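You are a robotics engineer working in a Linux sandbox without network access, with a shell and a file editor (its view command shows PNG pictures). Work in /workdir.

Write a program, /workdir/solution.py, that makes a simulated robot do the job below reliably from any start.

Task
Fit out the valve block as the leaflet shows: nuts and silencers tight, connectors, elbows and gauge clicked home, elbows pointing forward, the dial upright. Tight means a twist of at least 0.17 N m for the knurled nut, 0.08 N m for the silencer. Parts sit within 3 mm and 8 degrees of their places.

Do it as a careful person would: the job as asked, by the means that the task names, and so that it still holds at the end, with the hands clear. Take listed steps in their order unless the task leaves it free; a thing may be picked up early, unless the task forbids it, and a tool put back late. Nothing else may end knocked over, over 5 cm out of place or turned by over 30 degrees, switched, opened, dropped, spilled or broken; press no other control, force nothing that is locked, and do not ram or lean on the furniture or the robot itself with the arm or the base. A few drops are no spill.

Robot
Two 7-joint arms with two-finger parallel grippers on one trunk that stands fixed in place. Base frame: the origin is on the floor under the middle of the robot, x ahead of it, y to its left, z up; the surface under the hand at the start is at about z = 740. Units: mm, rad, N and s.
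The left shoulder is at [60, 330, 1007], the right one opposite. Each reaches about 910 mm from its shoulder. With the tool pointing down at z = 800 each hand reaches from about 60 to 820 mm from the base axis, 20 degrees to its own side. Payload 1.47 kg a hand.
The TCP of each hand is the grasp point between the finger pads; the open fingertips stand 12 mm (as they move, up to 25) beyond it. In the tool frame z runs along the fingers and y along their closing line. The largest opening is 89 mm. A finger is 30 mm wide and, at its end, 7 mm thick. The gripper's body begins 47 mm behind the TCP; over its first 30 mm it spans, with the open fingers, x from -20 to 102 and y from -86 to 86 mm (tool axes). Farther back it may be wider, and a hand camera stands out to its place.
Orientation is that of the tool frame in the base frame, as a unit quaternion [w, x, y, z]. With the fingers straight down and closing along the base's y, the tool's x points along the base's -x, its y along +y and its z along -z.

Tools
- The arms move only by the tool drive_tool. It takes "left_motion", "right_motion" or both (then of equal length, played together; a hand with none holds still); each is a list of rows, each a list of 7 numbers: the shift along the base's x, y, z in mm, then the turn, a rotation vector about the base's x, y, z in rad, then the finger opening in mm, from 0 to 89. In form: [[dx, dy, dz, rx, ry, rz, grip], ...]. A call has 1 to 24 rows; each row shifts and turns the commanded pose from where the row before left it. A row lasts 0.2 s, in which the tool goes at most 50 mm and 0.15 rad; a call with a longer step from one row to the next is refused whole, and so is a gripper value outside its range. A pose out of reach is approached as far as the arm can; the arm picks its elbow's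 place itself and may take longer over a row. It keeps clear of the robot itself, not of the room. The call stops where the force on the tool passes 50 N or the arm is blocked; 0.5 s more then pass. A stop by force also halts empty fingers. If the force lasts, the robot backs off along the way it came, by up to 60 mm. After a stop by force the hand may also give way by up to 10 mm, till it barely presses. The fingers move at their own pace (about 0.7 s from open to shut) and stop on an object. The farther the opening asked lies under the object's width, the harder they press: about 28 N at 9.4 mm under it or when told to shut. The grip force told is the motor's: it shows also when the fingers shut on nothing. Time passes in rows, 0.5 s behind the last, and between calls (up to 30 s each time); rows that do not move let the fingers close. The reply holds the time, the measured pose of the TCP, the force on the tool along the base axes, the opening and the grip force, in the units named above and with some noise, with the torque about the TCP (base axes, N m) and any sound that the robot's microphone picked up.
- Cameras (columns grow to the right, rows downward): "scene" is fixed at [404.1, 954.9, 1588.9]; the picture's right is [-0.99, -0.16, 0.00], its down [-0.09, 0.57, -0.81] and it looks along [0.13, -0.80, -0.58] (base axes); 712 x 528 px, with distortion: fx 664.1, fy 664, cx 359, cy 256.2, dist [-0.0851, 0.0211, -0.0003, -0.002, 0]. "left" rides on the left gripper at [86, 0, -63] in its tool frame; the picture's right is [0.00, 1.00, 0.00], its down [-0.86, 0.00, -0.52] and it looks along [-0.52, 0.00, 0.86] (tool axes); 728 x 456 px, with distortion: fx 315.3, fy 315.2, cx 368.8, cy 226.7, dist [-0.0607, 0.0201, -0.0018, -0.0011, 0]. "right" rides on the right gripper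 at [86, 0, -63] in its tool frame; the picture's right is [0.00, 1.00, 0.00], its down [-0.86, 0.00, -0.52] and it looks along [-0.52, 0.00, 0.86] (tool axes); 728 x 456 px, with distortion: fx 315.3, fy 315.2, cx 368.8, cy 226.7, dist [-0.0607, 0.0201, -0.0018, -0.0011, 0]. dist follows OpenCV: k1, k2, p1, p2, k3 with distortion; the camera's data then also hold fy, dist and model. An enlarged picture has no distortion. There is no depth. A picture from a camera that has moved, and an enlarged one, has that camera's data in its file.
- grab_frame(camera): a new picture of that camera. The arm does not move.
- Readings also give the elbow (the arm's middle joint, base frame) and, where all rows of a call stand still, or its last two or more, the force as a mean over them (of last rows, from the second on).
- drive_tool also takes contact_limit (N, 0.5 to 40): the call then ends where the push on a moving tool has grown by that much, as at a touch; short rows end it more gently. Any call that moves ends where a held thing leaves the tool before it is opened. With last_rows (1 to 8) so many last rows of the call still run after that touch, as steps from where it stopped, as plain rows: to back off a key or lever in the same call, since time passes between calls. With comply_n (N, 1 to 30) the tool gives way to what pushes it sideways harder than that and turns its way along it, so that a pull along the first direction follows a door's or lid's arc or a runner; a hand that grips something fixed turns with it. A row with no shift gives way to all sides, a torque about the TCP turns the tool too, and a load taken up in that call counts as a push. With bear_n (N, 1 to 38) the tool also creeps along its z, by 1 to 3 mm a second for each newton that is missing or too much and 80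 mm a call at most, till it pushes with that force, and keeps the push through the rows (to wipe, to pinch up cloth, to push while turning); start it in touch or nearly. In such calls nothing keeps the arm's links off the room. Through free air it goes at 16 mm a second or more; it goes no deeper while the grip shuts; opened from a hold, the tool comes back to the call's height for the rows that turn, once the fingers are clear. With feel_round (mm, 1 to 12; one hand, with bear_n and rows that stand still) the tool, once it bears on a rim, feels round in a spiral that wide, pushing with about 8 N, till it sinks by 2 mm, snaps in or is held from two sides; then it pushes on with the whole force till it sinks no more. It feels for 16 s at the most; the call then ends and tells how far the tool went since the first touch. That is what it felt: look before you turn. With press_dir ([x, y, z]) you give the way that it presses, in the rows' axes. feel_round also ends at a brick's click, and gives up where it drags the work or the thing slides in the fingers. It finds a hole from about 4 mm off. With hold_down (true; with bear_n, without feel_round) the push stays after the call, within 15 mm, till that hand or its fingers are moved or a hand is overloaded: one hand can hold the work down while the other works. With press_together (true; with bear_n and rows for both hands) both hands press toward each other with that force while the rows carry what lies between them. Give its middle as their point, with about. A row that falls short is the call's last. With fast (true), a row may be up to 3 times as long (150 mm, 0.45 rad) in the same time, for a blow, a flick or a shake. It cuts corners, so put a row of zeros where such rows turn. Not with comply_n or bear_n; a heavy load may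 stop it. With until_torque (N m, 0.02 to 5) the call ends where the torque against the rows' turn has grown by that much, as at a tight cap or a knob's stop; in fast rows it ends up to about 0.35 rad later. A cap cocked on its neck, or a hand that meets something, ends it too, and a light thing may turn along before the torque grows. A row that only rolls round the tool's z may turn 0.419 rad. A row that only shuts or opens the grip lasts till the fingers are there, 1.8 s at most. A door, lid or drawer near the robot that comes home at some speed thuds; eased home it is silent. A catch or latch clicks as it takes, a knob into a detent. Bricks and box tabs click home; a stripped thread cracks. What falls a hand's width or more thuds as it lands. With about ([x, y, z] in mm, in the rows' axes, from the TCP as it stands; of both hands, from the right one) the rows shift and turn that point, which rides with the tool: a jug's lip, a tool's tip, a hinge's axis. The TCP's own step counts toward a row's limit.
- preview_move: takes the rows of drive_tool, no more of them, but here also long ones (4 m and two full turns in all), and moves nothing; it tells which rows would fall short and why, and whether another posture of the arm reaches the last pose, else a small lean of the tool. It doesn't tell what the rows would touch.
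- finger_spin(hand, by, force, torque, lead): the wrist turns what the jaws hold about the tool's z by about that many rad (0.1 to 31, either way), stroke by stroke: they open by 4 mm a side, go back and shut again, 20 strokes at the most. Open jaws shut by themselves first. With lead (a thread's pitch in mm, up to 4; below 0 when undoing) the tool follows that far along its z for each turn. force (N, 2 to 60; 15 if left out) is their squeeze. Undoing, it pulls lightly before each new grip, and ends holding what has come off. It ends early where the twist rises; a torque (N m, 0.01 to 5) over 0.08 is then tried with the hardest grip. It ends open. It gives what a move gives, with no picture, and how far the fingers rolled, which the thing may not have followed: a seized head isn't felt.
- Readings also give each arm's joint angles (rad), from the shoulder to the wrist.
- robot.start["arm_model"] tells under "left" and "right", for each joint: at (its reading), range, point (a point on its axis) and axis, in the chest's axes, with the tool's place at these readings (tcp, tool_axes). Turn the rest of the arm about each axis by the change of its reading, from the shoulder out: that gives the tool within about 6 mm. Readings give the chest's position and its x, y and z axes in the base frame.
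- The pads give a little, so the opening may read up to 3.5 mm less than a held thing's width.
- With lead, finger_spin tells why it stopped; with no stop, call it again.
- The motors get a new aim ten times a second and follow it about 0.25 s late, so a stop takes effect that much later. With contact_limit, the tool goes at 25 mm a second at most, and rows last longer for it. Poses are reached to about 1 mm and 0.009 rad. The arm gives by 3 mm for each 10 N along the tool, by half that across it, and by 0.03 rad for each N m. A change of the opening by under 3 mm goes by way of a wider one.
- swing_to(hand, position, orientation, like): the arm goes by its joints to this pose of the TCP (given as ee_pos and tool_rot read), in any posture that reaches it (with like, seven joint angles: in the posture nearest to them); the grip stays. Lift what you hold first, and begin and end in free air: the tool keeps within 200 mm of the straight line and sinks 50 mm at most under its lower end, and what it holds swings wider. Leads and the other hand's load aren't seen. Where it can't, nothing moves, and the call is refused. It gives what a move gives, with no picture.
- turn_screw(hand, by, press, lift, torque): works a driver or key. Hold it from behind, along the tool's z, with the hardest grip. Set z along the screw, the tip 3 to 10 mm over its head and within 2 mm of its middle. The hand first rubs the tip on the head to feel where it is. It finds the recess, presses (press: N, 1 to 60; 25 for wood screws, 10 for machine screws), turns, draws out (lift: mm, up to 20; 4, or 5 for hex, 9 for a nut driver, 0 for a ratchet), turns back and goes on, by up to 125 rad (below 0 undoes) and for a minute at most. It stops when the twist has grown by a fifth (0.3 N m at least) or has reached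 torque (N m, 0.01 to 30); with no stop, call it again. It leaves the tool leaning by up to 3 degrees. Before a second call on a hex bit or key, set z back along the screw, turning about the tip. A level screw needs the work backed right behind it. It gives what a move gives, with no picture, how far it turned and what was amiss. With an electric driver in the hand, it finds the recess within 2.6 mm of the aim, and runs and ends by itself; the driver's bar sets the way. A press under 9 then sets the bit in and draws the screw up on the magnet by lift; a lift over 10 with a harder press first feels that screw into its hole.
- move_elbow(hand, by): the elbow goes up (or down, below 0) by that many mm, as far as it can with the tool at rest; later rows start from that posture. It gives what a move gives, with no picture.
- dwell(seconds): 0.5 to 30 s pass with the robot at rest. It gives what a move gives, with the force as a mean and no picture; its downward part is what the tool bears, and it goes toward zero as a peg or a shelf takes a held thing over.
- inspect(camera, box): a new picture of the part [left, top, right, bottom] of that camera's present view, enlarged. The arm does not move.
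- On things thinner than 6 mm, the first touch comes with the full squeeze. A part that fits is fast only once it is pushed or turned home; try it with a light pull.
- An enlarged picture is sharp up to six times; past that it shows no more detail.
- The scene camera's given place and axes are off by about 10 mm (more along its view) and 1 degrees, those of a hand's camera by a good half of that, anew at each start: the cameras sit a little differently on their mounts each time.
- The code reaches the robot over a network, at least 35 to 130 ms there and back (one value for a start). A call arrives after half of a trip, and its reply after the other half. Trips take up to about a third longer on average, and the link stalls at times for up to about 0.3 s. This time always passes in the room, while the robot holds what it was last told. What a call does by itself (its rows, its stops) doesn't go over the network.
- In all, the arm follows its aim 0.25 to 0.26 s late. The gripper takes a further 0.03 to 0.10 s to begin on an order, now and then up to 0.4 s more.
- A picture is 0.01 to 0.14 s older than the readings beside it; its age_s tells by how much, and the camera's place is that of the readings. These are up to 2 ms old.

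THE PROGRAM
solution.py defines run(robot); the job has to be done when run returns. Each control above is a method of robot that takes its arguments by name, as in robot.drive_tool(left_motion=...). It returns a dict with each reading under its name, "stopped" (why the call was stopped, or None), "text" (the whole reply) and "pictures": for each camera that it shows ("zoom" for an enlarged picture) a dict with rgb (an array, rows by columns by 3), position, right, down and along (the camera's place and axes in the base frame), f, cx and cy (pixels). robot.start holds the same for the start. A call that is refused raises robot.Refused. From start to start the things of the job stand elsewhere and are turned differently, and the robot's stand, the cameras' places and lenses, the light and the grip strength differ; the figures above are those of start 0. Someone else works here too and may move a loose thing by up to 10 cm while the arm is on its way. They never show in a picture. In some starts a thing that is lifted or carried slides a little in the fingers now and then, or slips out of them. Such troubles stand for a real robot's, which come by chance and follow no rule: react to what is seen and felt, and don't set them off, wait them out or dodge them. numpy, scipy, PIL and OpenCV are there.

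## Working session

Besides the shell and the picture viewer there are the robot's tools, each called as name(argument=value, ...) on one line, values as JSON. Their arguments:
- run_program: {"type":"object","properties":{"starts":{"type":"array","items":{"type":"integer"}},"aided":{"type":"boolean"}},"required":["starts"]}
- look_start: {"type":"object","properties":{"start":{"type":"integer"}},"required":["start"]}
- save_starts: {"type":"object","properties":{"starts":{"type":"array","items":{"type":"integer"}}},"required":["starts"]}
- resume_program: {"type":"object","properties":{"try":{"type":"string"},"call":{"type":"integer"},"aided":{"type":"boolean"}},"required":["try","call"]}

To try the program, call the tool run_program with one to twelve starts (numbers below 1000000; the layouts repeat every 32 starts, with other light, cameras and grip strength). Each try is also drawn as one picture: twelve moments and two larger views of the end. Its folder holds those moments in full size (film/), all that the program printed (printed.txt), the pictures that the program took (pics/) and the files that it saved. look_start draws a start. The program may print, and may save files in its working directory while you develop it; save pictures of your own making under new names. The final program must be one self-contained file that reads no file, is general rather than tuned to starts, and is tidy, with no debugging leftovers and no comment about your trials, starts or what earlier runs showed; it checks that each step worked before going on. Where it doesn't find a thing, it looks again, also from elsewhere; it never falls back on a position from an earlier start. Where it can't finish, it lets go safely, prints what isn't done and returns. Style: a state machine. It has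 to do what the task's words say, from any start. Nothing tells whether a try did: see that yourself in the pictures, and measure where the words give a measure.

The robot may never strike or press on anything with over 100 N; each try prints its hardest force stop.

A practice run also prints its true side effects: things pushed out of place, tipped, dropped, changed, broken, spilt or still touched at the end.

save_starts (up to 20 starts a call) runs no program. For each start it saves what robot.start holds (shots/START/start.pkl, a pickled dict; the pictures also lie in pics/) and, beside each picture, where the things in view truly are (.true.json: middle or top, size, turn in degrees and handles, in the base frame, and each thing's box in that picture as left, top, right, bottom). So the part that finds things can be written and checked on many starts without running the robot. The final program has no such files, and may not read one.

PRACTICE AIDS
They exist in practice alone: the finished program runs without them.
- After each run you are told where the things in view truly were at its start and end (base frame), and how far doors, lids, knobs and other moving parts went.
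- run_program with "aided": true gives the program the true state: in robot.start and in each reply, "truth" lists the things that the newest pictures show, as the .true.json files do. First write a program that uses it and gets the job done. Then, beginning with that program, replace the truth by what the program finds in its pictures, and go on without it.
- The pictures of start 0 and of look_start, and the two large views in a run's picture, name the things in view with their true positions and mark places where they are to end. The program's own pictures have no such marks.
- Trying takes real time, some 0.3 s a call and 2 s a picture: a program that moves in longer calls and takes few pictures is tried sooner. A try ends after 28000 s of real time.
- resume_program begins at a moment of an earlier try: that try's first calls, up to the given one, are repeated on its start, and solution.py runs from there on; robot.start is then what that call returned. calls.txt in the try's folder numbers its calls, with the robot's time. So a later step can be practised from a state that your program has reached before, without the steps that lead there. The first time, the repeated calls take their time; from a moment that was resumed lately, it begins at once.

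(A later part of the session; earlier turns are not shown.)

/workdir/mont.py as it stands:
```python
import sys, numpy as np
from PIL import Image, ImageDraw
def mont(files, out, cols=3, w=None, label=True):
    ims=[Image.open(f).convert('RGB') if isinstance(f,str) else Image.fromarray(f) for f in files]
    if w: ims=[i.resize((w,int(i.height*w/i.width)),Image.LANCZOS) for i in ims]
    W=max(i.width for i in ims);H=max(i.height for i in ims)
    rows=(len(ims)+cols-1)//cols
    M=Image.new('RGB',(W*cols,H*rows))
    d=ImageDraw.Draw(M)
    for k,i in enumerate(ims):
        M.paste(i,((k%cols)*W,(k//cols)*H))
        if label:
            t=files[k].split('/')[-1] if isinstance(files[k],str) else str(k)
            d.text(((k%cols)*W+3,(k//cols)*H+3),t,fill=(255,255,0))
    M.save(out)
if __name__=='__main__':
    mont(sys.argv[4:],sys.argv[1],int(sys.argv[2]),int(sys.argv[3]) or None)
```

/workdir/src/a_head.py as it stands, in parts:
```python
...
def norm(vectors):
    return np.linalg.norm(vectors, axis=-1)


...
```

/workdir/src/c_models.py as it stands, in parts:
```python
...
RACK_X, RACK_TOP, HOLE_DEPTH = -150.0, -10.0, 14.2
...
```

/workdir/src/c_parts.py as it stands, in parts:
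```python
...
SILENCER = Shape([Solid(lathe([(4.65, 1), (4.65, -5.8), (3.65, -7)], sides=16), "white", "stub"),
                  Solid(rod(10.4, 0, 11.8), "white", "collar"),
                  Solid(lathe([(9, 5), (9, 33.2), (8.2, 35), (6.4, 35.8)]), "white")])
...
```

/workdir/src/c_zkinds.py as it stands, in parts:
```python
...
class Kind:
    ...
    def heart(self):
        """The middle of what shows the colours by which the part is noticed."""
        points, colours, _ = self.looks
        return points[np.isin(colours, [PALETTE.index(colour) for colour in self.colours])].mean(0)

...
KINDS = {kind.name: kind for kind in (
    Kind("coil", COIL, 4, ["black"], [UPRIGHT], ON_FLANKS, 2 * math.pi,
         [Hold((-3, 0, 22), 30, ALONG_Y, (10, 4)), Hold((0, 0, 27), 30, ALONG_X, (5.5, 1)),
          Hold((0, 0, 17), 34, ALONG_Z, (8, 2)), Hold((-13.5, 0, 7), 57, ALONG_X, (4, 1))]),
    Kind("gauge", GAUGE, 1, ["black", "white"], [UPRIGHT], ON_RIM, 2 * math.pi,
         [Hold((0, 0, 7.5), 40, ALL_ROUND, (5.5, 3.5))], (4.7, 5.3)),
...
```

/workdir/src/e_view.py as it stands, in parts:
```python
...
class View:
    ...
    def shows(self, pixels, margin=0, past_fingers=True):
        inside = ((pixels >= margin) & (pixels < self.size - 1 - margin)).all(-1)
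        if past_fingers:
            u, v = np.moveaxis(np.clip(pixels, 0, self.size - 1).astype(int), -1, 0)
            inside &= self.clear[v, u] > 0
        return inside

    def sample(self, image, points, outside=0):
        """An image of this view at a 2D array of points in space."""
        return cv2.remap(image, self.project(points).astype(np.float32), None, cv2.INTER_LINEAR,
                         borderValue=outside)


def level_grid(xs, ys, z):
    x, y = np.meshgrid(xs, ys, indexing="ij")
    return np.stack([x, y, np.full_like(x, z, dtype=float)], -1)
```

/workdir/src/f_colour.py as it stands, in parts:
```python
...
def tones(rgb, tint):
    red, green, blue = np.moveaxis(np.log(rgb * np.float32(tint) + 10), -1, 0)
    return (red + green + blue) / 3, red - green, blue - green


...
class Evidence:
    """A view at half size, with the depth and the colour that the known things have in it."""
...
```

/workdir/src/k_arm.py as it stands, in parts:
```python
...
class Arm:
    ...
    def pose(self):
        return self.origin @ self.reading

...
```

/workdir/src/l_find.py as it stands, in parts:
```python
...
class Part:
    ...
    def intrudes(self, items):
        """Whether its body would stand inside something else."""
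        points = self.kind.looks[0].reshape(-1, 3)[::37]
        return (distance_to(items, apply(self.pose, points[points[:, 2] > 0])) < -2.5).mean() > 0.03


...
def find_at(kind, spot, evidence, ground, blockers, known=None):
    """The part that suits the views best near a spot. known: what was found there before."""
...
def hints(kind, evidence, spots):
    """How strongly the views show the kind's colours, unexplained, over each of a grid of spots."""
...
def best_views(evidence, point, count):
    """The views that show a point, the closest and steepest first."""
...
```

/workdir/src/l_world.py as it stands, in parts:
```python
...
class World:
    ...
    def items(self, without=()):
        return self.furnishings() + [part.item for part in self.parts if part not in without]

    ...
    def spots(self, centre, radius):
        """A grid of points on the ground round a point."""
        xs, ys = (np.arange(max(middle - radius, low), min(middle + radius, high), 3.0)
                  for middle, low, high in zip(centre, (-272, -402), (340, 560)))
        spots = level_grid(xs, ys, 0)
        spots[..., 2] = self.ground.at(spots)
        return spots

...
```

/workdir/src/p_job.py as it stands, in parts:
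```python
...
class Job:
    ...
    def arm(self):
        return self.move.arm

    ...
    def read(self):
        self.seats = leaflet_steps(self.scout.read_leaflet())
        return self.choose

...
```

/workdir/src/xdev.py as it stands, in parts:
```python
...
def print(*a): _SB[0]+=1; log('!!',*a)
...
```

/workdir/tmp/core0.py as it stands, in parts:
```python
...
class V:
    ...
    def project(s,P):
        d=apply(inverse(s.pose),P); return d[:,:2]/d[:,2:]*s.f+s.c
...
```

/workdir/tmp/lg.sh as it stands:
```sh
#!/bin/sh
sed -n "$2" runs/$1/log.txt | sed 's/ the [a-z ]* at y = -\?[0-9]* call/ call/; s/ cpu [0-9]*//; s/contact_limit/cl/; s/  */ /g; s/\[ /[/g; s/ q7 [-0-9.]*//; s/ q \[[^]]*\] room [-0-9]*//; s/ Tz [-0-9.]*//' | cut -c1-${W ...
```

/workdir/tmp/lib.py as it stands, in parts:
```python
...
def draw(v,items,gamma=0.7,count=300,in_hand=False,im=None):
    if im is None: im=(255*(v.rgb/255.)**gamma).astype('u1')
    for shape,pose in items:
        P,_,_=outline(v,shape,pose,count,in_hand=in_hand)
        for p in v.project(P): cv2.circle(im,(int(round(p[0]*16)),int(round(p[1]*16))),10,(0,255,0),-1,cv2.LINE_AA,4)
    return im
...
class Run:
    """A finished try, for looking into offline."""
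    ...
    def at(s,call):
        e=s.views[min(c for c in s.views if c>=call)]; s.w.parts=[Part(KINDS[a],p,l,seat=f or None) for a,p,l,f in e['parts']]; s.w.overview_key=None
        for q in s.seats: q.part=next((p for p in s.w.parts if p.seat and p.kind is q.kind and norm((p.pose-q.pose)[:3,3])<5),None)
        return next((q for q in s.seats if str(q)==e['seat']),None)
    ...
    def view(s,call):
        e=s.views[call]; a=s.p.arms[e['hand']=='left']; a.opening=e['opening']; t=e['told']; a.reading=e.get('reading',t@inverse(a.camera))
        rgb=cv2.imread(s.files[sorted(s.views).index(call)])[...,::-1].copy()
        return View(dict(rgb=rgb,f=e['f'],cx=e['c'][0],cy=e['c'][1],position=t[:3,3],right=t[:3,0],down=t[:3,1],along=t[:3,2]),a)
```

View /workdir/tmp/m.png

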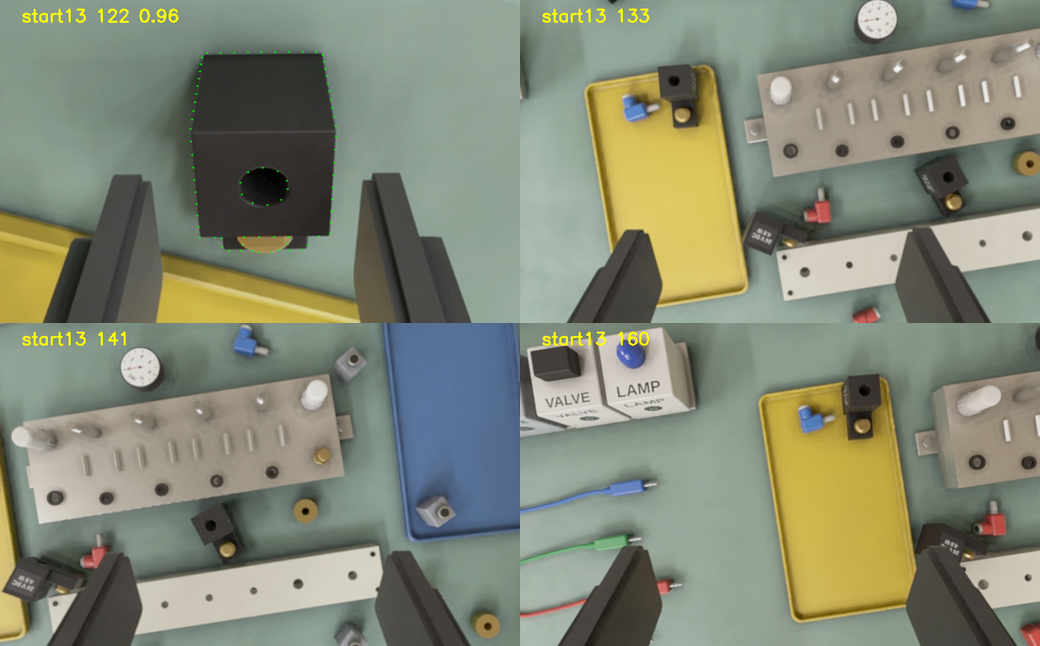

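```bash
cd /workdir; cat > tmp/t1.py <<'E'
exec(open('/workdir/tmp/lib.py').read())
r=Run('023_start13'); r.at(133)
k=KINDS['coil']
print([(p.kind.name,p.heart.round()) for p in r.w.parts if norm(p.heart-(-120,150,0))<90], r.trays['yellow'][:3,3])
ims=[]
for cs in ([133],[136],[133,136,141],):
    vs=[r.view(c) for c in cs]; fixed=r.w.items()
    ev=[Evidence(v,fixed) for v in vs]
    sp=r.w.spots(np.array([-120,155,0]),60); h=hints(k,ev,sp); c=np.unravel_index(h.argmax(),h.shape); print(cs,'  hint',h.max(),sp[c])
    for t in range(3):
        near=best_views(ev,sp[c]+12*Z,5)
        f=find_at(k,sp[c],near,r.w.ground,fixed); print('   ',f.heart,f.level,'%.2f %.2f'%(f.agreement,f.support),f.likely,f.intrudes(fixed),f.pose[2,:3])
        im=draw(vs[0],[f.item]); u,v=vs[0].project(sp[c]).astype(int); ims.append(cv2.resize(im[max(v-70,0):v+70,max(u-90,0):u+90],(540,420),interpolation=cv2.INTER_CUBIC))
mont(ims,'/workdir/tmp/m.png',3,400,label=False)
E
python3 tmp/t1.py; cat src/g_edges.py
```

```text
[('red elbow', array([-95., 108., -23.]))] [-45.65 262.14 -30.  ]
[133]   hint 0.5400384 [-102.  164.  -30.]
    [-108.18  162.71  -15.83] True 0.76 0.56 False True [0. 0. 1.]
    [-105.82  162.39   -9.61] False 0.63 0.67 True False [-0.14 -0.96  0.22]
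    [-108.09  162.82  -15.84] True 0.71 0.58 False True [0. 0. 1.]
[136]   hint 0.80070186 [-108.  170.  -30.]
    [-108.42  163.14  -15.82] True 0.86 0.36 False True [-0.  0.  1.]
    [-107.19  165.19  -15.81] True 0.86 0.42 False True [-0.  0.  1.]
    [-109.63  163.    -15.82] True 0.87 0.42 False True [-0.  0.  1.]
[133, 136, 141]   hint 0.6933837 [-105.  164.  -30.]
    [-107.22  165.28  -15.77] True 0.71 0.40 False True [-0.  0.  1.]
    [-105.68  163.89  -11.27] False 0.75 0.59 False False [ 0.11 -0.96  0.26]
    [-105.93  164.09  -11.78] False 0.72 0.64 True False [ 0.1  -0.96  0.26]
# ------------------------------------------------------------------------------ edge fitting

def outline(view, shape, pose, count, blockers=(), in_hand=False):
    """Points on the edges that a view should show of a shape: places, outward normals, solids."""
    rims = []
    for index, solid in enumerate(shape.solids):
        if not solid.edged:
            continue
        corners = apply(pose, solid.corners)
        pixels = view.project(corners)
        start = cv2.convexHull(pixels.astype(np.float32), returnPoints=False)[:, 0]
        if len(start) > 2:
            end = np.roll(start, -1)
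            rims.append(np.column_stack([corners[start], corners[end], pixels[end] - pixels[start],
                                         np.full(len(start), index)]))
    rims = np.vstack(rims)
    lengths = norm(rims[:, 3:6] - rims[:, :3])
    ends = np.cumsum(lengths)
    along = (np.arange(count) + 0.5) * ends[-1] / count
    rim = np.searchsorted(ends, along)
    share = ((ends[rim] - along) / lengths[rim])[:, None]
    points = rims[rim, :3] * share + rims[rim, 3:6] * (1 - share)
    normals = unit(rims[rim, 7:5:-1] * (1, -1))
    owners = rims[rim, 8].astype(int)
    keep = view.shows(view.project(points), 4, not in_hand)
    points, normals, owners = points[keep], normals[keep], owners[keep]
    back = inverse(pose)
    eye, outward = apply(back, view.eye), normals @ view.pose[:3, :2].T
    inner = shape.cast(eye, apply(back, points - 0.15 * outward))[0]
    outer = shape.cast(eye, apply(back, points + 0.4 * outward))[0]
    keep = (inner == owners) & (shape.labels[outer] != shape.labels[owners])
    keep[keep] = ~hidden(view.eye, points[keep], blockers)
    return points[keep], normals[keep], owners[keep]


def nearest_edges(view, pixels, normals, colours, reach):
    """How far along its normal each point has the likeliest edge (in pixels), and how clear it is."""
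    steps = np.arange(-2 * reach - 3, 2 * reach + 3.01, 0.5)
    lines = pixels[:, None] + steps[:, None] * normals[:, None]
    sideways = normals[:, None, ::-1] * (1.2, -1.2)
    profile = sum(cv2.remap(view.rgb, (lines + k * sideways).astype(np.float32), None, cv2.INTER_LINEAR,
                            borderMode=cv2.BORDER_REPLICATE).astype(np.float32) for k in (-1, 0, 1)) / 3
    profile = cv2.GaussianBlur(profile, (9, 1), 1.4)
    slope = norm(np.gradient(profile, 0.5, axis=1))
    peaks = (slope >= np.roll(slope, 1, 1)) & (slope > np.roll(slope, -1, 1))
    peaks[:, :4] = peaks[:, -4:] = False
    merit = peaks * np.minimum(slope, 20) * np.exp(-0.5 * (steps / reach) ** 2)
    merit *= colour_drop(view, profile, colours)
    best, rows = merit.argmax(1).clip(1, len(steps) - 2), np.arange(len(pixels))
    before, at, after = (slope[rows, best + k] for k in (-1, 0, 1))
    offsets = steps[best] + np.clip(0.25 * (before - after) / np.minimum(before - 2 * at + after, -1e-6), -0.5, 0.5)
    return offsets, np.minimum(1, at / 6) * (merit[rows, best] > 0)


@dataclass
class Fit:
    pose: np.ndarray
    support: float              # the share of the expected edges that the pictures show
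    information: np.ndarray     # of a shift and a turn about the shape's centre
    in_sight: float             # the share of the shape's edges that are expected in a picture


def fit_edges(shape, guess, views, reaches, spread, count=300, blockers=(), in_hand=False):
    """Moves a shape until its edges lie on those of the pictures.

    reaches: how far to search in each round. spread: how far the guess may be off, as three
    shifts and three turns, or as a covariance matrix.
    """
    spread = np.asarray(spread, float)
    prior = np.linalg.inv(spread) if spread.ndim == 2 else np.diag(spread ** -2.0)
    anchor, pose = apply(guess, shape.centre), guess
    for reach in reaches:
        centre = apply(pose, shape.centre)
        information, pull, met, expected = np.zeros((6, 6)), np.zeros(6), 0.0, 0
        for view in views:
            points, normals, owners = outline(view, shape, pose, count, blockers, in_hand)
            if len(points) < 5:
                continue
            scale = view.scale_at(points.mean(0))
            colours = [shape.solids[k].colour for k in owners]
            offsets, clarity = nearest_edges(view, view.project(points), normals, colours, max(1.0, reach * scale))
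            seen = apply(inverse(view.pose), points)
            slopes = np.column_stack([normals, -(normals * seen[:, :2]).sum(1) / seen[:, 2]])
            slopes = (slopes * view.focal / seen[:, 2:]) @ view.pose[:3, :3].T
            rows = np.hstack([slopes, np.cross(points - centre, slopes)])
            noise = math.hypot(0.7, 0.25 * scale) * 2
            weights = clarity / (1 + (offsets / max(0.8, 0.7 * reach * scale)) ** 2) ** 2 / noise ** 2
            information += rows.T @ (rows * weights[:, None])
            pull += rows.T @ (weights * offsets)
            met += (clarity * (np.abs(offsets) < max(1.0, 0.5 * scale))).sum()
            expected += len(points)
        drift = np.concatenate([centre - anchor, turn_of(pose @ inverse(guess))])
        pose = nudge(pose, np.linalg.solve(information + prior, pull - prior @ drift), centre)
    return Fit(pose, met / max(expected, 20), information, expected / count / len(views))


def match_marks(view, height, extent):
    """The likeliest poses of the fixture near its expected place, by its dark holes and rings."""
    cell, border = 2.0, 110
    side = int(extent / cell) + border
    steps = cell * np.arange(-side, side + 1)
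    darkness = {}
    for z in (1.0, RACK_TOP):
        grid = level_grid(steps, steps, height + z)
        grey = view.sample(view.rgb, grid).astype(np.float32).mean(2)
        around = cv2.morphologyEx(grey, cv2.MORPH_CLOSE, np.ones((11, 11)))
        dark = np.clip((around - grey) / (around + 20), 0, 0.35) * view.sample(view.clear, grid)
        dark = cv2.GaussianBlur(dark, (0, 0), 1.0)
        darkness[z] = cv2.dilate(dark, np.ones((3, 3))) - cv2.blur(dark, (13, 13))
    span = 2 * (side - border) + 1
    yaws = np.radians([-6, -4, -2, -1, 0, 1, 2, 4, 6])
    votes = np.zeros((len(yaws), span, span), np.float32)
    for layer, yaw in zip(votes, yaws):
        for mark in apply(turn(yaw * Z), FIXTURE_MARKS):
            i, j = np.round(mark[:2] / cell).astype(int) + border
            layer += darkness[1.0 if mark[2] > -1 else RACK_TOP][i:i + span, j:j + span]
    matches = []
    for _ in range(2):
        k, i, j = np.unravel_index(votes.argmax(), votes.shape)
        matches.append((votes[k, i, j], shift(steps[i + border], steps[j + border], height) @ turn(yaws[k] * Z)))
        votes[:, max(i - 6, 0):i + 7, max(j - 6, 0):j + 7] = -9
    return matches


def sight_fixture(view, extent):
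    """The fixture's pose as one picture tells it, or None where too little of it shows."""
    matches = [match for height in (-10, 0, 10) for match in match_marks(view, height, extent)]
    fits = []
    for _, pose in sorted(matches, key=lambda match: -match[0])[:4]:
        if view.shows(view.project(apply(pose, FIXTURE_MARKS))).sum() >= 7:
            fits.append(fit_edges(FIXTURE, pose, [view], (5, 4, 3, 2, 1.2, 0.8, 0.6), [6, 6, 8, 0.015, 0.015, 0.02], 900))
            if fits[-1].support > 0.85:
                break
    return max((fit for fit in fits if fit.support > 0.72), key=lambda fit: fit.support, default=None)
```

View /workdir/tmp/m.png

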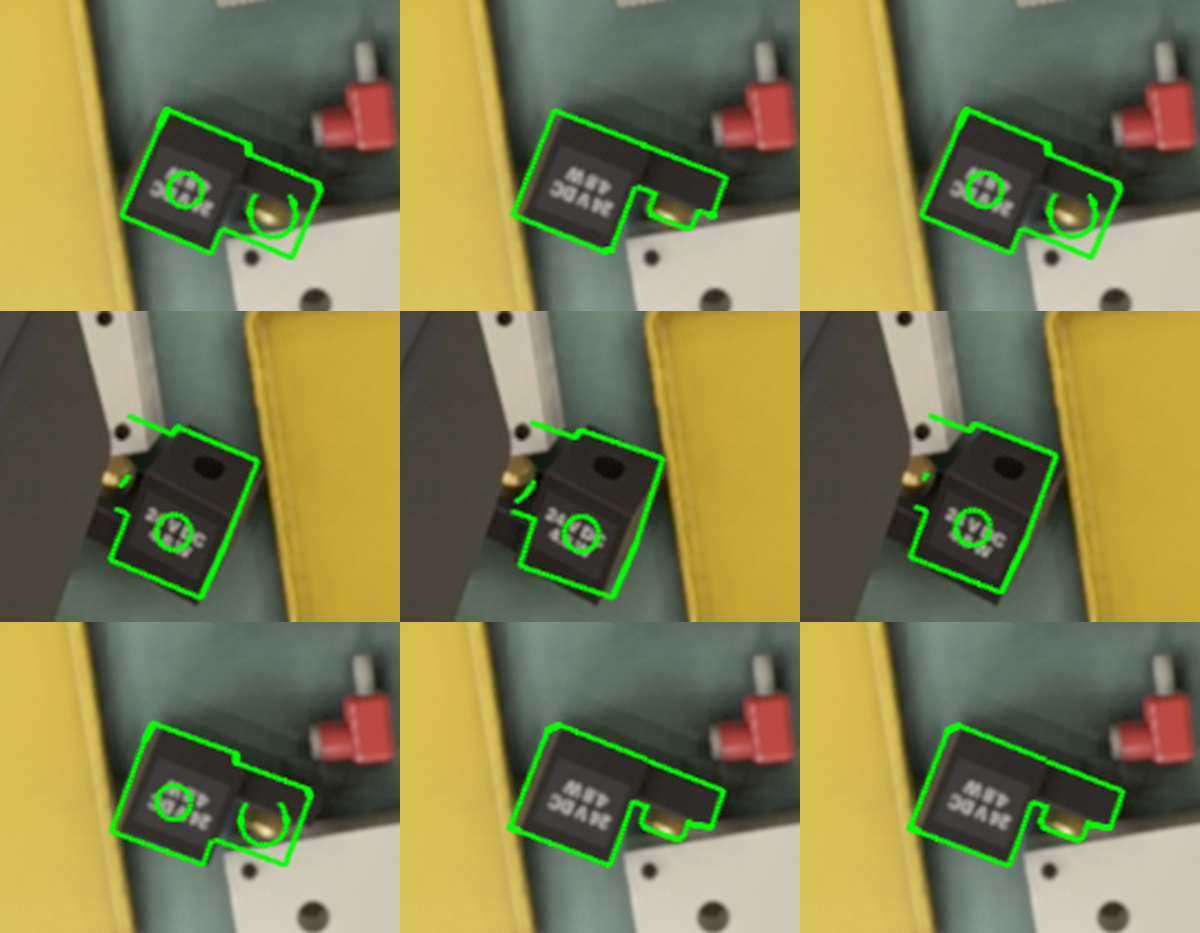

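```bash
cd /workdir; cat > tmp/t1.py <<'E'
exec(open('/workdir/tmp/lib.py').read())
for d in sorted(glob.glob('runs/023_*')+glob.glob('runs/021_*')):
    r=Run(d[5:])
    if len(r.files)<len(r.views): print(d,'no pics'); continue
    out={0:[],1:[]}
    g=level_grid(np.array([-168.,-162,-138,-132]),np.arange(-160,150,4.),RACK_TOP)
    for c in sorted(r.views)[:120:2]:
        v=r.view(c); m=v.shows(v.project(g))
        if m.sum()>40: out[v.arm.hand=='left'].append(np.median(np.array(tones(v.sample(v.rgb,g),v.tint))[:,m],1))
    print(d[5:],*['%s %s'%(np.round(np.mean(o,0),3).tolist(),np.round(np.std(o,0),3).tolist()) for o in out.values()])
E
python3 tmp/t1.py
```

```text
021_start1 [5.195000171661377, -0.0010000000474974513, -0.10300000011920929] [0.10000000149011612, 0.014000000432133675, 0.013000000268220901] [5.175000190734863, 0.023000000044703484, -0.08500000089406967] [0.057999998331069946, 0.003000000026077032, 0.017000000923871994]
021_start11 [5.158999919891357, 0.050999999046325684, -0.11299999803304672] [0.09600000083446503, 0.004999999888241291, 0.020999999716877937] [5.099999904632568, 0.03799999877810478, -0.11900000274181366] [0.05299999937415123, 0.0020000000949949026, 0.004000000189989805]
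021_start12 [5.188000202178955, 0.019999999552965164, -0.0989999994635582] [0.09000000357627869, 0.004999999888241291, 0.014000000432133675] [5.11899995803833, 0.03500000014901161, -0.09099999815225601] [0.04899999871850014, 0.0020000000949949026, 0.003000000026077032]
021_start3 [5.046000003814697, 0.02800000086426735, -0.09799999743700027] [0.09200000017881393, 0.008999999612569809, 0.023000000044703484] [5.010000228881836, 0.035999998450279236, -0.11100000143051147] [0.057999998331069946, 0.003000000026077032, 0.00800000037997961]
021_start8 [5.13700008392334, 0.028999999165534973, -0.11900000274181366] [0.08100000023841858, 0.004000000189989805, 0.013000000268220901] [5.13100004196167, 0.04399999976158142, -0.11999999731779099] [0.06300000101327896, 0.0020000000949949026, 0.003000000026077032]
021_start9 [5.248000144958496, 0.014999999664723873, -0.10000000149011612] [0.07800000160932541, 0.004000000189989805, 0.020999999716877937] [5.238999843597412, 0.02199999988079071, -0.11800000071525574] [0.039000000804662704, 0.0020000000949949026, 0.0020000000949949026]
023_start1 [5.193999767303467, 0.004000000189989805, -0.11699999868869781] [0.061000000685453415, 0.006000000052154064, 0.006000000052154064] [5.177000045776367, 0.02500000037252903, -0.08900000154972076] [0.04600000008940697, 0.003000000026077032, 0.0020000000949949026]
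023_start12 [5.176000118255615, 0.020999999716877937, -0.0989999994635582] [0.06700000166893005, 0.006000000052154064, 0.019999999552965164] [5.111000061035156, 0.03700000047683716, -0.08799999952316284] [0.054999999701976776, 0.0020000000949949026, 0.004000000189989805]
023_start13 [5.14300012588501, 0.023000000044703484, -0.10599999874830246] [0.09000000357627869, 0.004999999888241291, 0.004000000189989805] [5.076000213623047, 0.007000000216066837, -0.11999999731779099] [0.061000000685453415, 0.003000000026077032, 0.006000000052154064]
023_start14 [5.2220001220703125, 0.039000000804662704, -0.10499999672174454] [0.09399999678134918, 0.004999999888241291, 0.014000000432133675] [5.218999862670898, 0.04699999839067459, -0.08900000154972076] [0.050999999046325684, 0.003000000026077032, 0.004000000189989805]
023_start15 [5.25, 0.0430000014603138, -0.11100000143051147] [0.06599999964237213, 0.004000000189989805, 0.017000000923871994] [5.224999904632568, 0.04100000113248825, -0.10899999737739563] [0.0430000014603138, 0.003000000026077032, 0.006000000052154064]
023_start3 [5.00600004196167, 0.03700000047683716, -0.0949999988079071] [0.3310000002384186, 0.006000000052154064, 0.01899999938905239] [5.047999858856201, 0.03500000014901161, -0.1120000034570694] [0.04500000178813934, 0.0020000000949949026, 0.00800000037997961]
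```

```bash
cd /workdir; W=190 tmp/lg.sh 023_start15 '62,175p' | grep -v "swing r t.* w [0-9.]* $"
```

```text
 pic 53 r eye [128. -268. 117.] at [43. -290. -3.]
 fit silencer 1 0.98 0.58 [-0.21 -0.23 -0.03] [0. 0.01 -1.06]
# grasp call 56
 57 drive r {'cl': 5} t95 [43.3 -290.5 20.7] F [0.4 0.6 0.1] w 29.70 
 58 drive r t96 [43.3 -290.6 20.7] F [-0.2 0.2 0.7] w 18.20 
# carry call 58
 59 drive r {'cl': 15} t97 [42.9 -290.3 27. ] rel [14.32 -420.54 -11.93] F [0.2 -1. 0.4] w 18.20 
 60 drive r t103 [98.2 -63.7 31.1] rel [69.56 -194.26 -7.85] F [0.3 -0.2 0.7] w 18.20 
 61 drive r t108 [29. 130.8 60.6] rel [0.53 0.24 21.6 ] F [-0.5 0.4 -0.8] w 18.20 
# aim call 62
 pic 63 r eye [72. 208. 128.] at [28. 130. 18.]
 fit silencer hand 0.84 0.38 [-0.14 0.04 0.24] [0.02 -0.57 0.02]
 fit silencer hand 0.93 0.42 [6.25 0.21 -6.22] [0.05 -11.6 0.5 ]
 fit fixture 1 1.00 0.23 [0.86 0.07 -0.05] [0. 0.02 0.02]
# lower call 63
 64 drive r {'cl': 10} t110 [24.4 122.6 43.9] rel [0.33 0.43 12.71] F [0.5 -0.5 2.7] w 18.20 
 68 drive r {'cl': 4} t114 [23.9 122.1 43.9] rel [-0.09 0.05 12.75] F [-0.2 0.4 1.2] w 18.20 STOP row 3: 
 69 drive r {'feel_round': 4, 'bear_n': 9} t131 [19. 118. 40.6] rel [-4.56 -4. 9.55] F [10.3 -5.8 6.8] w 17.50 | the right tool went since the first touch: [-5.4, -4.5, -3.4]
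 70 drive r {'feel_round': 4, 'bear_n': 9} t137 [21.1 117.8 40.6] rel [-3.73 -4.38 9.32] F [0.2 -0.7 1.6] w 17.50 STOP row 2: it sank and bears again, or is held from two sides; the commande
# screw call 70
 71 drive r {'bear_n': 5} t141 [25.6 138.9 41.7] rel [-1.72 0.25 10.44] F [0.5 4.1 6.7] w 17.50 
# tighten call 71
 72 drive r t142 [25.3 139. 41.7] F [-0.3 -0.1 -0.6] w 29.60 
 76 finge r {'by': 12, 'torque': 0.13} t151 [29. 129.9 48.6] F [0.6 0.6 0. ] w 0.00 STOP the jaws are shut, and hold nothing | fingers rolled: 0.0 / strokes: 0
 79 finge r {'by': 12, 'torque': 0.13} t155 [29. 130.1 46.5] F [-0.7 0. -0.5] w 0.00 STOP the jaws are shut, and hold nothing | fingers rolled: 0.0 / strokes: 0
 82 finge r {'by': 12, 'torque': 0.13} t158 [29. 129.8 44.4] F [-0.1 -0.1 0.8] w 0.00 STOP the jaws are shut, and hold nothing | fingers rolled: 0.0 / strokes: 0
 85 finge r {'by': 12, 'torque': 0.13} t162 [28.9 130.2 42.3] F [-0.6 0.7 0. ] w 0.00 STOP the jaws are shut, and hold nothing | fingers rolled: 0.0 / strokes: 0
 88 finge r {'by': 12, 'torque': 0.13} t166 [28.8 129.9 41.5] F [0.2 0. 0.2] w 0.00 STOP the jaws are shut, and hold nothing | fingers rolled: 0.0 / strokes: 0
 91 finge r {'by': 12, 'torque': 0.13} t170 [28.8 129.9 41.5] F [-0.6 -0.4 -0.7] w 0.00 STOP the jaws are shut, and hold nothing | fingers rolled: 0.0 / strokes: 0
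 94 finge r {'by': 12, 'torque': 0.13} t173 [28.8 129.9 41.5] F [-0.4 0.8 -0.2] w 0.00 STOP the jaws are shut, and hold nothing | fingers rolled: 0.0 / strokes: 0
!! the silencer at y = 130: the part does not get tight
# recover call 94
 95 drive r {'cl': 15} t175 [29.2 129.5 78. ] F [-0.4 0.6 0.1] w 0.00 
# choose call 96
# examine call 96
 97 drive r t178 [28.9 129.7 83. ] F [0. -0.5 0. ] w 88.70 
 pic 99 r eye [40. 225. 185.] at [27. 130. 26.]
 pic 101 r eye [122. 117. 184.] at [27. 130. 26.]
 fit silencer 1 0.97 0.70 [1.82 -0.39 2.16] [5.14 1.49 -2.18]
!! the silencer at y = 130: the part is not where it was
# search call 101
 pic 103 r eye [28. 132. 315.] at [27. 130. -30.]
 fit silencer 1 0.66 0.49 [-0.24 1.26 0.1 ] [3.12 3.1 -0.2 ]
# choose call 103
# examine call 103
 105 swing l t195 [7.6 189.7 78.1] F [0.5 -0.1 -0.1] w 88.50 
 pic 106 l eye [-82. 194. 135.] at [14. 189. -13.]
 107 swing l t198 [12.9 181.8 78.2] F [1.3 -0.5 1. ] w 88.50 
 pic 108 l eye [9. 92. 135.] at [14. 189. -13.]
 fit silencer 2 0.99 0.68 [-0.34 -0.24 -0.23] [1.49 0.81 -0.39]
 part [13.99 188.64 -12.89] tilt 121 False 0.93 0.99 move left ground 18 (4.0, 6.0) lean [8. 30.] tool [5.78 21.56 21.66] goal [-136.71 29.68 0.4 ]
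# approach call 108
 109 drive l t200 [12.9 181.8 78.3] F [-0.4 -0.5 -0.3] w 25.60 
 110 swing l t201 [15.2 170.7 70.5] F [-0.6 0.2 0.1] w 25.60 
 111 swing l t202 [14.7 171.1 35.5] F [-0.9 0. 0. ] w 25.60 
 pic 112 l eye [25. 79. 87.] at [14. 189. -13.]
 fit silencer 1 0.98 0.48 [-0.02 -0.38 -0.1 ] [0.16 -0.05 0.31]
 113 swing l t203 [14.5 171.3 34.6] F [-0.4 -0.4 -0.1] w 25.60 
 114 swing l t204 [14.5 171.4 34.5] F [-0.3 0.2 -0.4] w 25.60 
 115 swing l t205 [15.5 171.2 34.4] F [0.4 0.6 0.6] w 25.60 
# grasp call 115
 116 drive l {'cl': 5} t207 [15.2 170. 2.9] F [0.5 0.5 0.3] w 25.60 
 117 drive l t208 [15.2 170. 2.8] F [0.2 -0.2 0. ] w 17.60 
# carry call 117
 118 drive l {'cl': 15} t210 [15. 171.1 34.3] rel [152.64 172.62 26.16] F [-0.9 1.5 -0.3] w 17.60 
 119 drive l t215 [-155.5 18.6 33.9] rel [0.53 0.18 10.4 ] F [-0.3 -0.5 0.1] w 17.60 
 120 drive l t217 [-155.6 18.5 41.5] rel [0.44 0.09 18. ] F [0.2 -0.5 0.3] w 17.60 
 121 swing l t218 [-155.5 18.5 41.4] rel [0.54 0.09 17.9 ] F [-0.4 0.8 0.2] w 17.60 
# set_down call 121
 122 drive l {'cl': 3} t220 [-155.8 18.9 23.7] rel [0.31 0.46 0.2 ] F [-0.3 0.5 0.8] w 17.60 STOP row 11: 
# release call 122
 123 drive l t222 [-155.8 18.9 23.7] F [0.5 -0.1 -0.1] w 30.60 
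 124 drive l {'cl': 15} t223 [-156.6 18.3 42.6] F [-0.4 -0.3 0.3] w 30.60 
 125 swing l t224 [-156.1 18. 72. ] F [0.4 0.5 0. ] w 30.60 
# choose call 125
# examine call 125
 126 swing l t227 [-299.2 490.9 312.4] F [0.2 -0.8 0.5] w 30.60 
 pic 129 r eye [-225. 81. 159.] at [-150. 22. 1.]
 pic 131 r eye [-91. 98. 158.] at [-150. 22. 1.]
 fit silencer 2 0.88 0.68 [-0.4 0.51 -0.07] [0.01 -0.02 -1.22]
 part [-150.09 22.97 0.53] tilt 90 True 0.59 0.88 move left hole 18 (6.0, 6.0) lean [45. 45.] tool [5.49 20.49 30.07] goal [-150. 135. -10.]
# approach call 131
 132 drive l t242 [-299.1 491.1 312.2] F [-0.6 -0.1 0.1] w 30.60 
```

```bash
cd /workdir; cat > tmp/t1.py <<'E'
exec(open('/workdir/tmp/lib.py').read())
r=Run('023_start15'); ims=[]
v=r.view(63)
for f in [f for f in r.fits if f['calls'][0]==63 and f['name']!='fixture']:
    ims.append(draw(v,[(SILENCER,f['pose'])],in_hand=True,gamma=1,count=150))
mont(ims,'/workdir/tmp/m.png',2,728,label=False)
E
python3 tmp/t1.py; grep -h "hand" runs/02[13]_*/log.txt runs/018_*/log.txt | grep "fit " | sed 's/\[/ /g; s/\]/ /g; s/ elbow/_elbow/' | awk '{k=$2; if(NR%2==1){a=$4; line=$0} else if($4>a+0.04){print line; print $0; print ""}}' | sed 's/  */ /g' | head -90
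```

```text
 fit connector hand 0.77 0.78 0.58 0.15 -0.1 -0.02 -9.95 0.07 
 fit connector hand 0.90 0.76 0.22 0.08 -0.31 -0. -0.04 -0.33 

 fit blue_elbow hand 0.82 0.45 0.34 0.19 0.2 0.03 0.08 0.06 
 fit blue_elbow hand 0.96 0.45 -0.99 0.29 2.18 0.02 1.87 0.32 

 fit connector hand 0.76 0.70 0.51 0.08 -0.58 0. -0.47 0.03 
 fit connector hand 0.86 0.68 -0.52 0.03 0.12 -0.06 0.88 0.74 

 fit connector hand 0.84 0.69 -2.15 -0.1 1.92 -0.01 1.91 0.74 
 fit blue_elbow hand 0.95 0.60 0.07 0.38 0.26 0.02 -0. -0.43 

 fit silencer hand 0.80 0.34 4.23 0.25 -4.16 -0.01 -9.68 -0.1 
 fit silencer hand 0.92 0.36 -0.68 0.23 0.38 0.03 -0.63 0.06 

 fit silencer hand 0.83 0.34 1.71 0.17 -1.9 -0. -6.58 -0.02 
 fit coil hand 0.89 0.56 -0.49 -0.23 0.04 -0.04 -0.81 0.3 

 fit coil hand 0.85 0.48 0.02 0.3 0.33 0.01 -0.61 -0.09 
 fit nut hand 0.92 0.60 -0.38 -0.1 0.31 -0.01 0.07 -0.03 

 fit connector hand 0.80 0.68 0.21 -0.04 -0.41 -0.02 -1.06 0.02 
 fit blue_elbow hand 0.89 0.58 -0.22 0.31 0.35 -0.01 0.23 0.33 

 fit red_elbow hand 0.52 0.60 2.39 -0.21 -1.71 0. 1.54 0.03 
 fit red_elbow hand 0.75 0.50 -0.51 -0.06 0.52 0.01 -0.24 0.18 

 fit red_elbow hand 0.60 0.43 1.65 -0.39 0.15 -0.04 -0.12 -0.33 
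 fit red_elbow hand 0.74 0.44 -1.61 -0.29 3.4 -0.01 -5.1 -0.62 

 fit coil hand 0.83 0.47 -0.07 0.32 -0.32 0.01 -0.86 0.11 
 fit coil hand 0.96 0.60 -0.57 -0.05 0.12 0.04 -0.55 -0.14 

 fit connector hand 0.91 0.76 -0.19 0.16 0.3 0.04 1.19 -0.68 
 fit blue_elbow hand 0.98 0.40 -0.6 0.21 0.26 0.01 -0.16 0.11 

 fit coil hand 0.86 0.56 -0.68 -0.16 -0.64 -0.04 -1.21 0.08 
 fit coil hand 0.92 0.48 0.04 0.5 -0.14 0.04 -0.53 0.07 

 fit coil hand 0.88 0.64 -1.91 -0.57 -0.17 0.07 -0.9 -0.88 
 fit nut hand 0.95 0.53 -0.14 -0.66 0.12 -0.02 -0.25 -0.06 

 fit nut hand 0.94 0.53 -0.76 -0.65 0.67 -0.02 -0.93 -0.07 
 fit nut hand 1.00 0.60 -0.13 0.11 0.07 0.01 -0.35 -0.02 

 fit nut hand 0.92 0.60 -0.02 -0.07 0.4 0.01 -0.48 -0.05 
 fit nut hand 0.97 0.55 -2.04 0.41 -0.22 0.04 -0.11 0.12 

 fit blue_elbow hand 0.88 0.42 -0.18 -0.53 0.2 0.02 0.84 -0.87 
 fit blue_elbow hand 0.96 0.41 -1.22 -0.46 0.91 -0.01 5.08 -0.74 

 fit connector hand 0.78 0.78 0.23 0.1 -0.06 -0.01 0.17 0.23 
 fit connector hand 0.84 0.76 -0.28 0.04 0.61 -0.02 1.38 0.35 

 fit blue_elbow hand 0.93 0.43 -1.6 -0.17 1.23 -0.02 2.89 -0.74 
 fit red_elbow hand 0.99 0.43 0.76 -0.11 0.32 -0. 0.54 0.01 

 fit red_elbow hand 0.92 0.53 -1.06 -0.24 1.52 0.05 4.18 -0.83 
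 fit gauge hand 0.97 0.69 0.5 0.2 0.14 -0.03 0.2 0.04 

 fit silencer hand 0.90 0.43 4.53 0.19 -3.98 -0. -9.89 0.12 
 fit coil hand 0.96 0.58 0.11 0.19 0.46 0.04 -0.23 -0.04 

 fit coil hand 0.90 0.47 -0.63 0.16 -0.18 0.02 -0.92 -0.19 
 fit nut hand 0.96 0.56 -0.43 -0.14 0.15 -0.01 0.07 -0.05 

 fit silencer hand 0.84 0.38 -0.14 0.04 0.24 0.02 -0.57 0.02 
 fit silencer hand 0.93 0.42 6.25 0.21 -6.22 0.05 -11.6 0.5 

 fit connector hand 0.79 0.68 -0.31 -0.02 -0.02 -0.02 0.84 0.1 
 fit connector hand 0.86 0.67 -1.21 -0.06 0.93 -0.01 1.94 0.33 

 fit connector hand 0.80 0.67 -0.82 -0.23 0.66 -0.04 1.61 0.81 
 fit blue_elbow hand 0.93 0.58 -0.58 0.16 0.35 0.04 -0.08 -0.65 

 fit red_elbow hand 0.89 0.44 -1.53 0.14 1.5 0.04 2.18 0.25 
 fit gauge hand 0.96 0.65 -0.09 -0.22 -0.45 0.03 -0.39 0.03 

 fit silencer hand 0.84 0.32 6.21 0.09 -6. -0.08 -11.67 -0.24 
 fit silencer hand 0.95 0.37 -0.5 0.47 0.03 0.04 0.08 0.05 

 fit silencer hand 0.89 0.33 5.7 0.3 -6.06 -0.06 -11.73 -0.31 
 fit coil hand 0.97 0.54 -0.28 0.62 0.06 0.03 -0.31 -0.08 

 fit coil hand 0.90 0.48 0.25 0.38 -0.31 0.05 -0.88 -0.14 
 fit coil hand 0.96 0.62 -0.62 0.11 0.17 0.07 -0.68 -0.3 

 fit connector hand 0.86 0.76 -0.16 0.58 0.06 -0.01 0.56 -0.06 
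 fit blue_elbow hand 0.95 0.55 -0. 0.67 0.26 -0. 0.23 -0.02 
```

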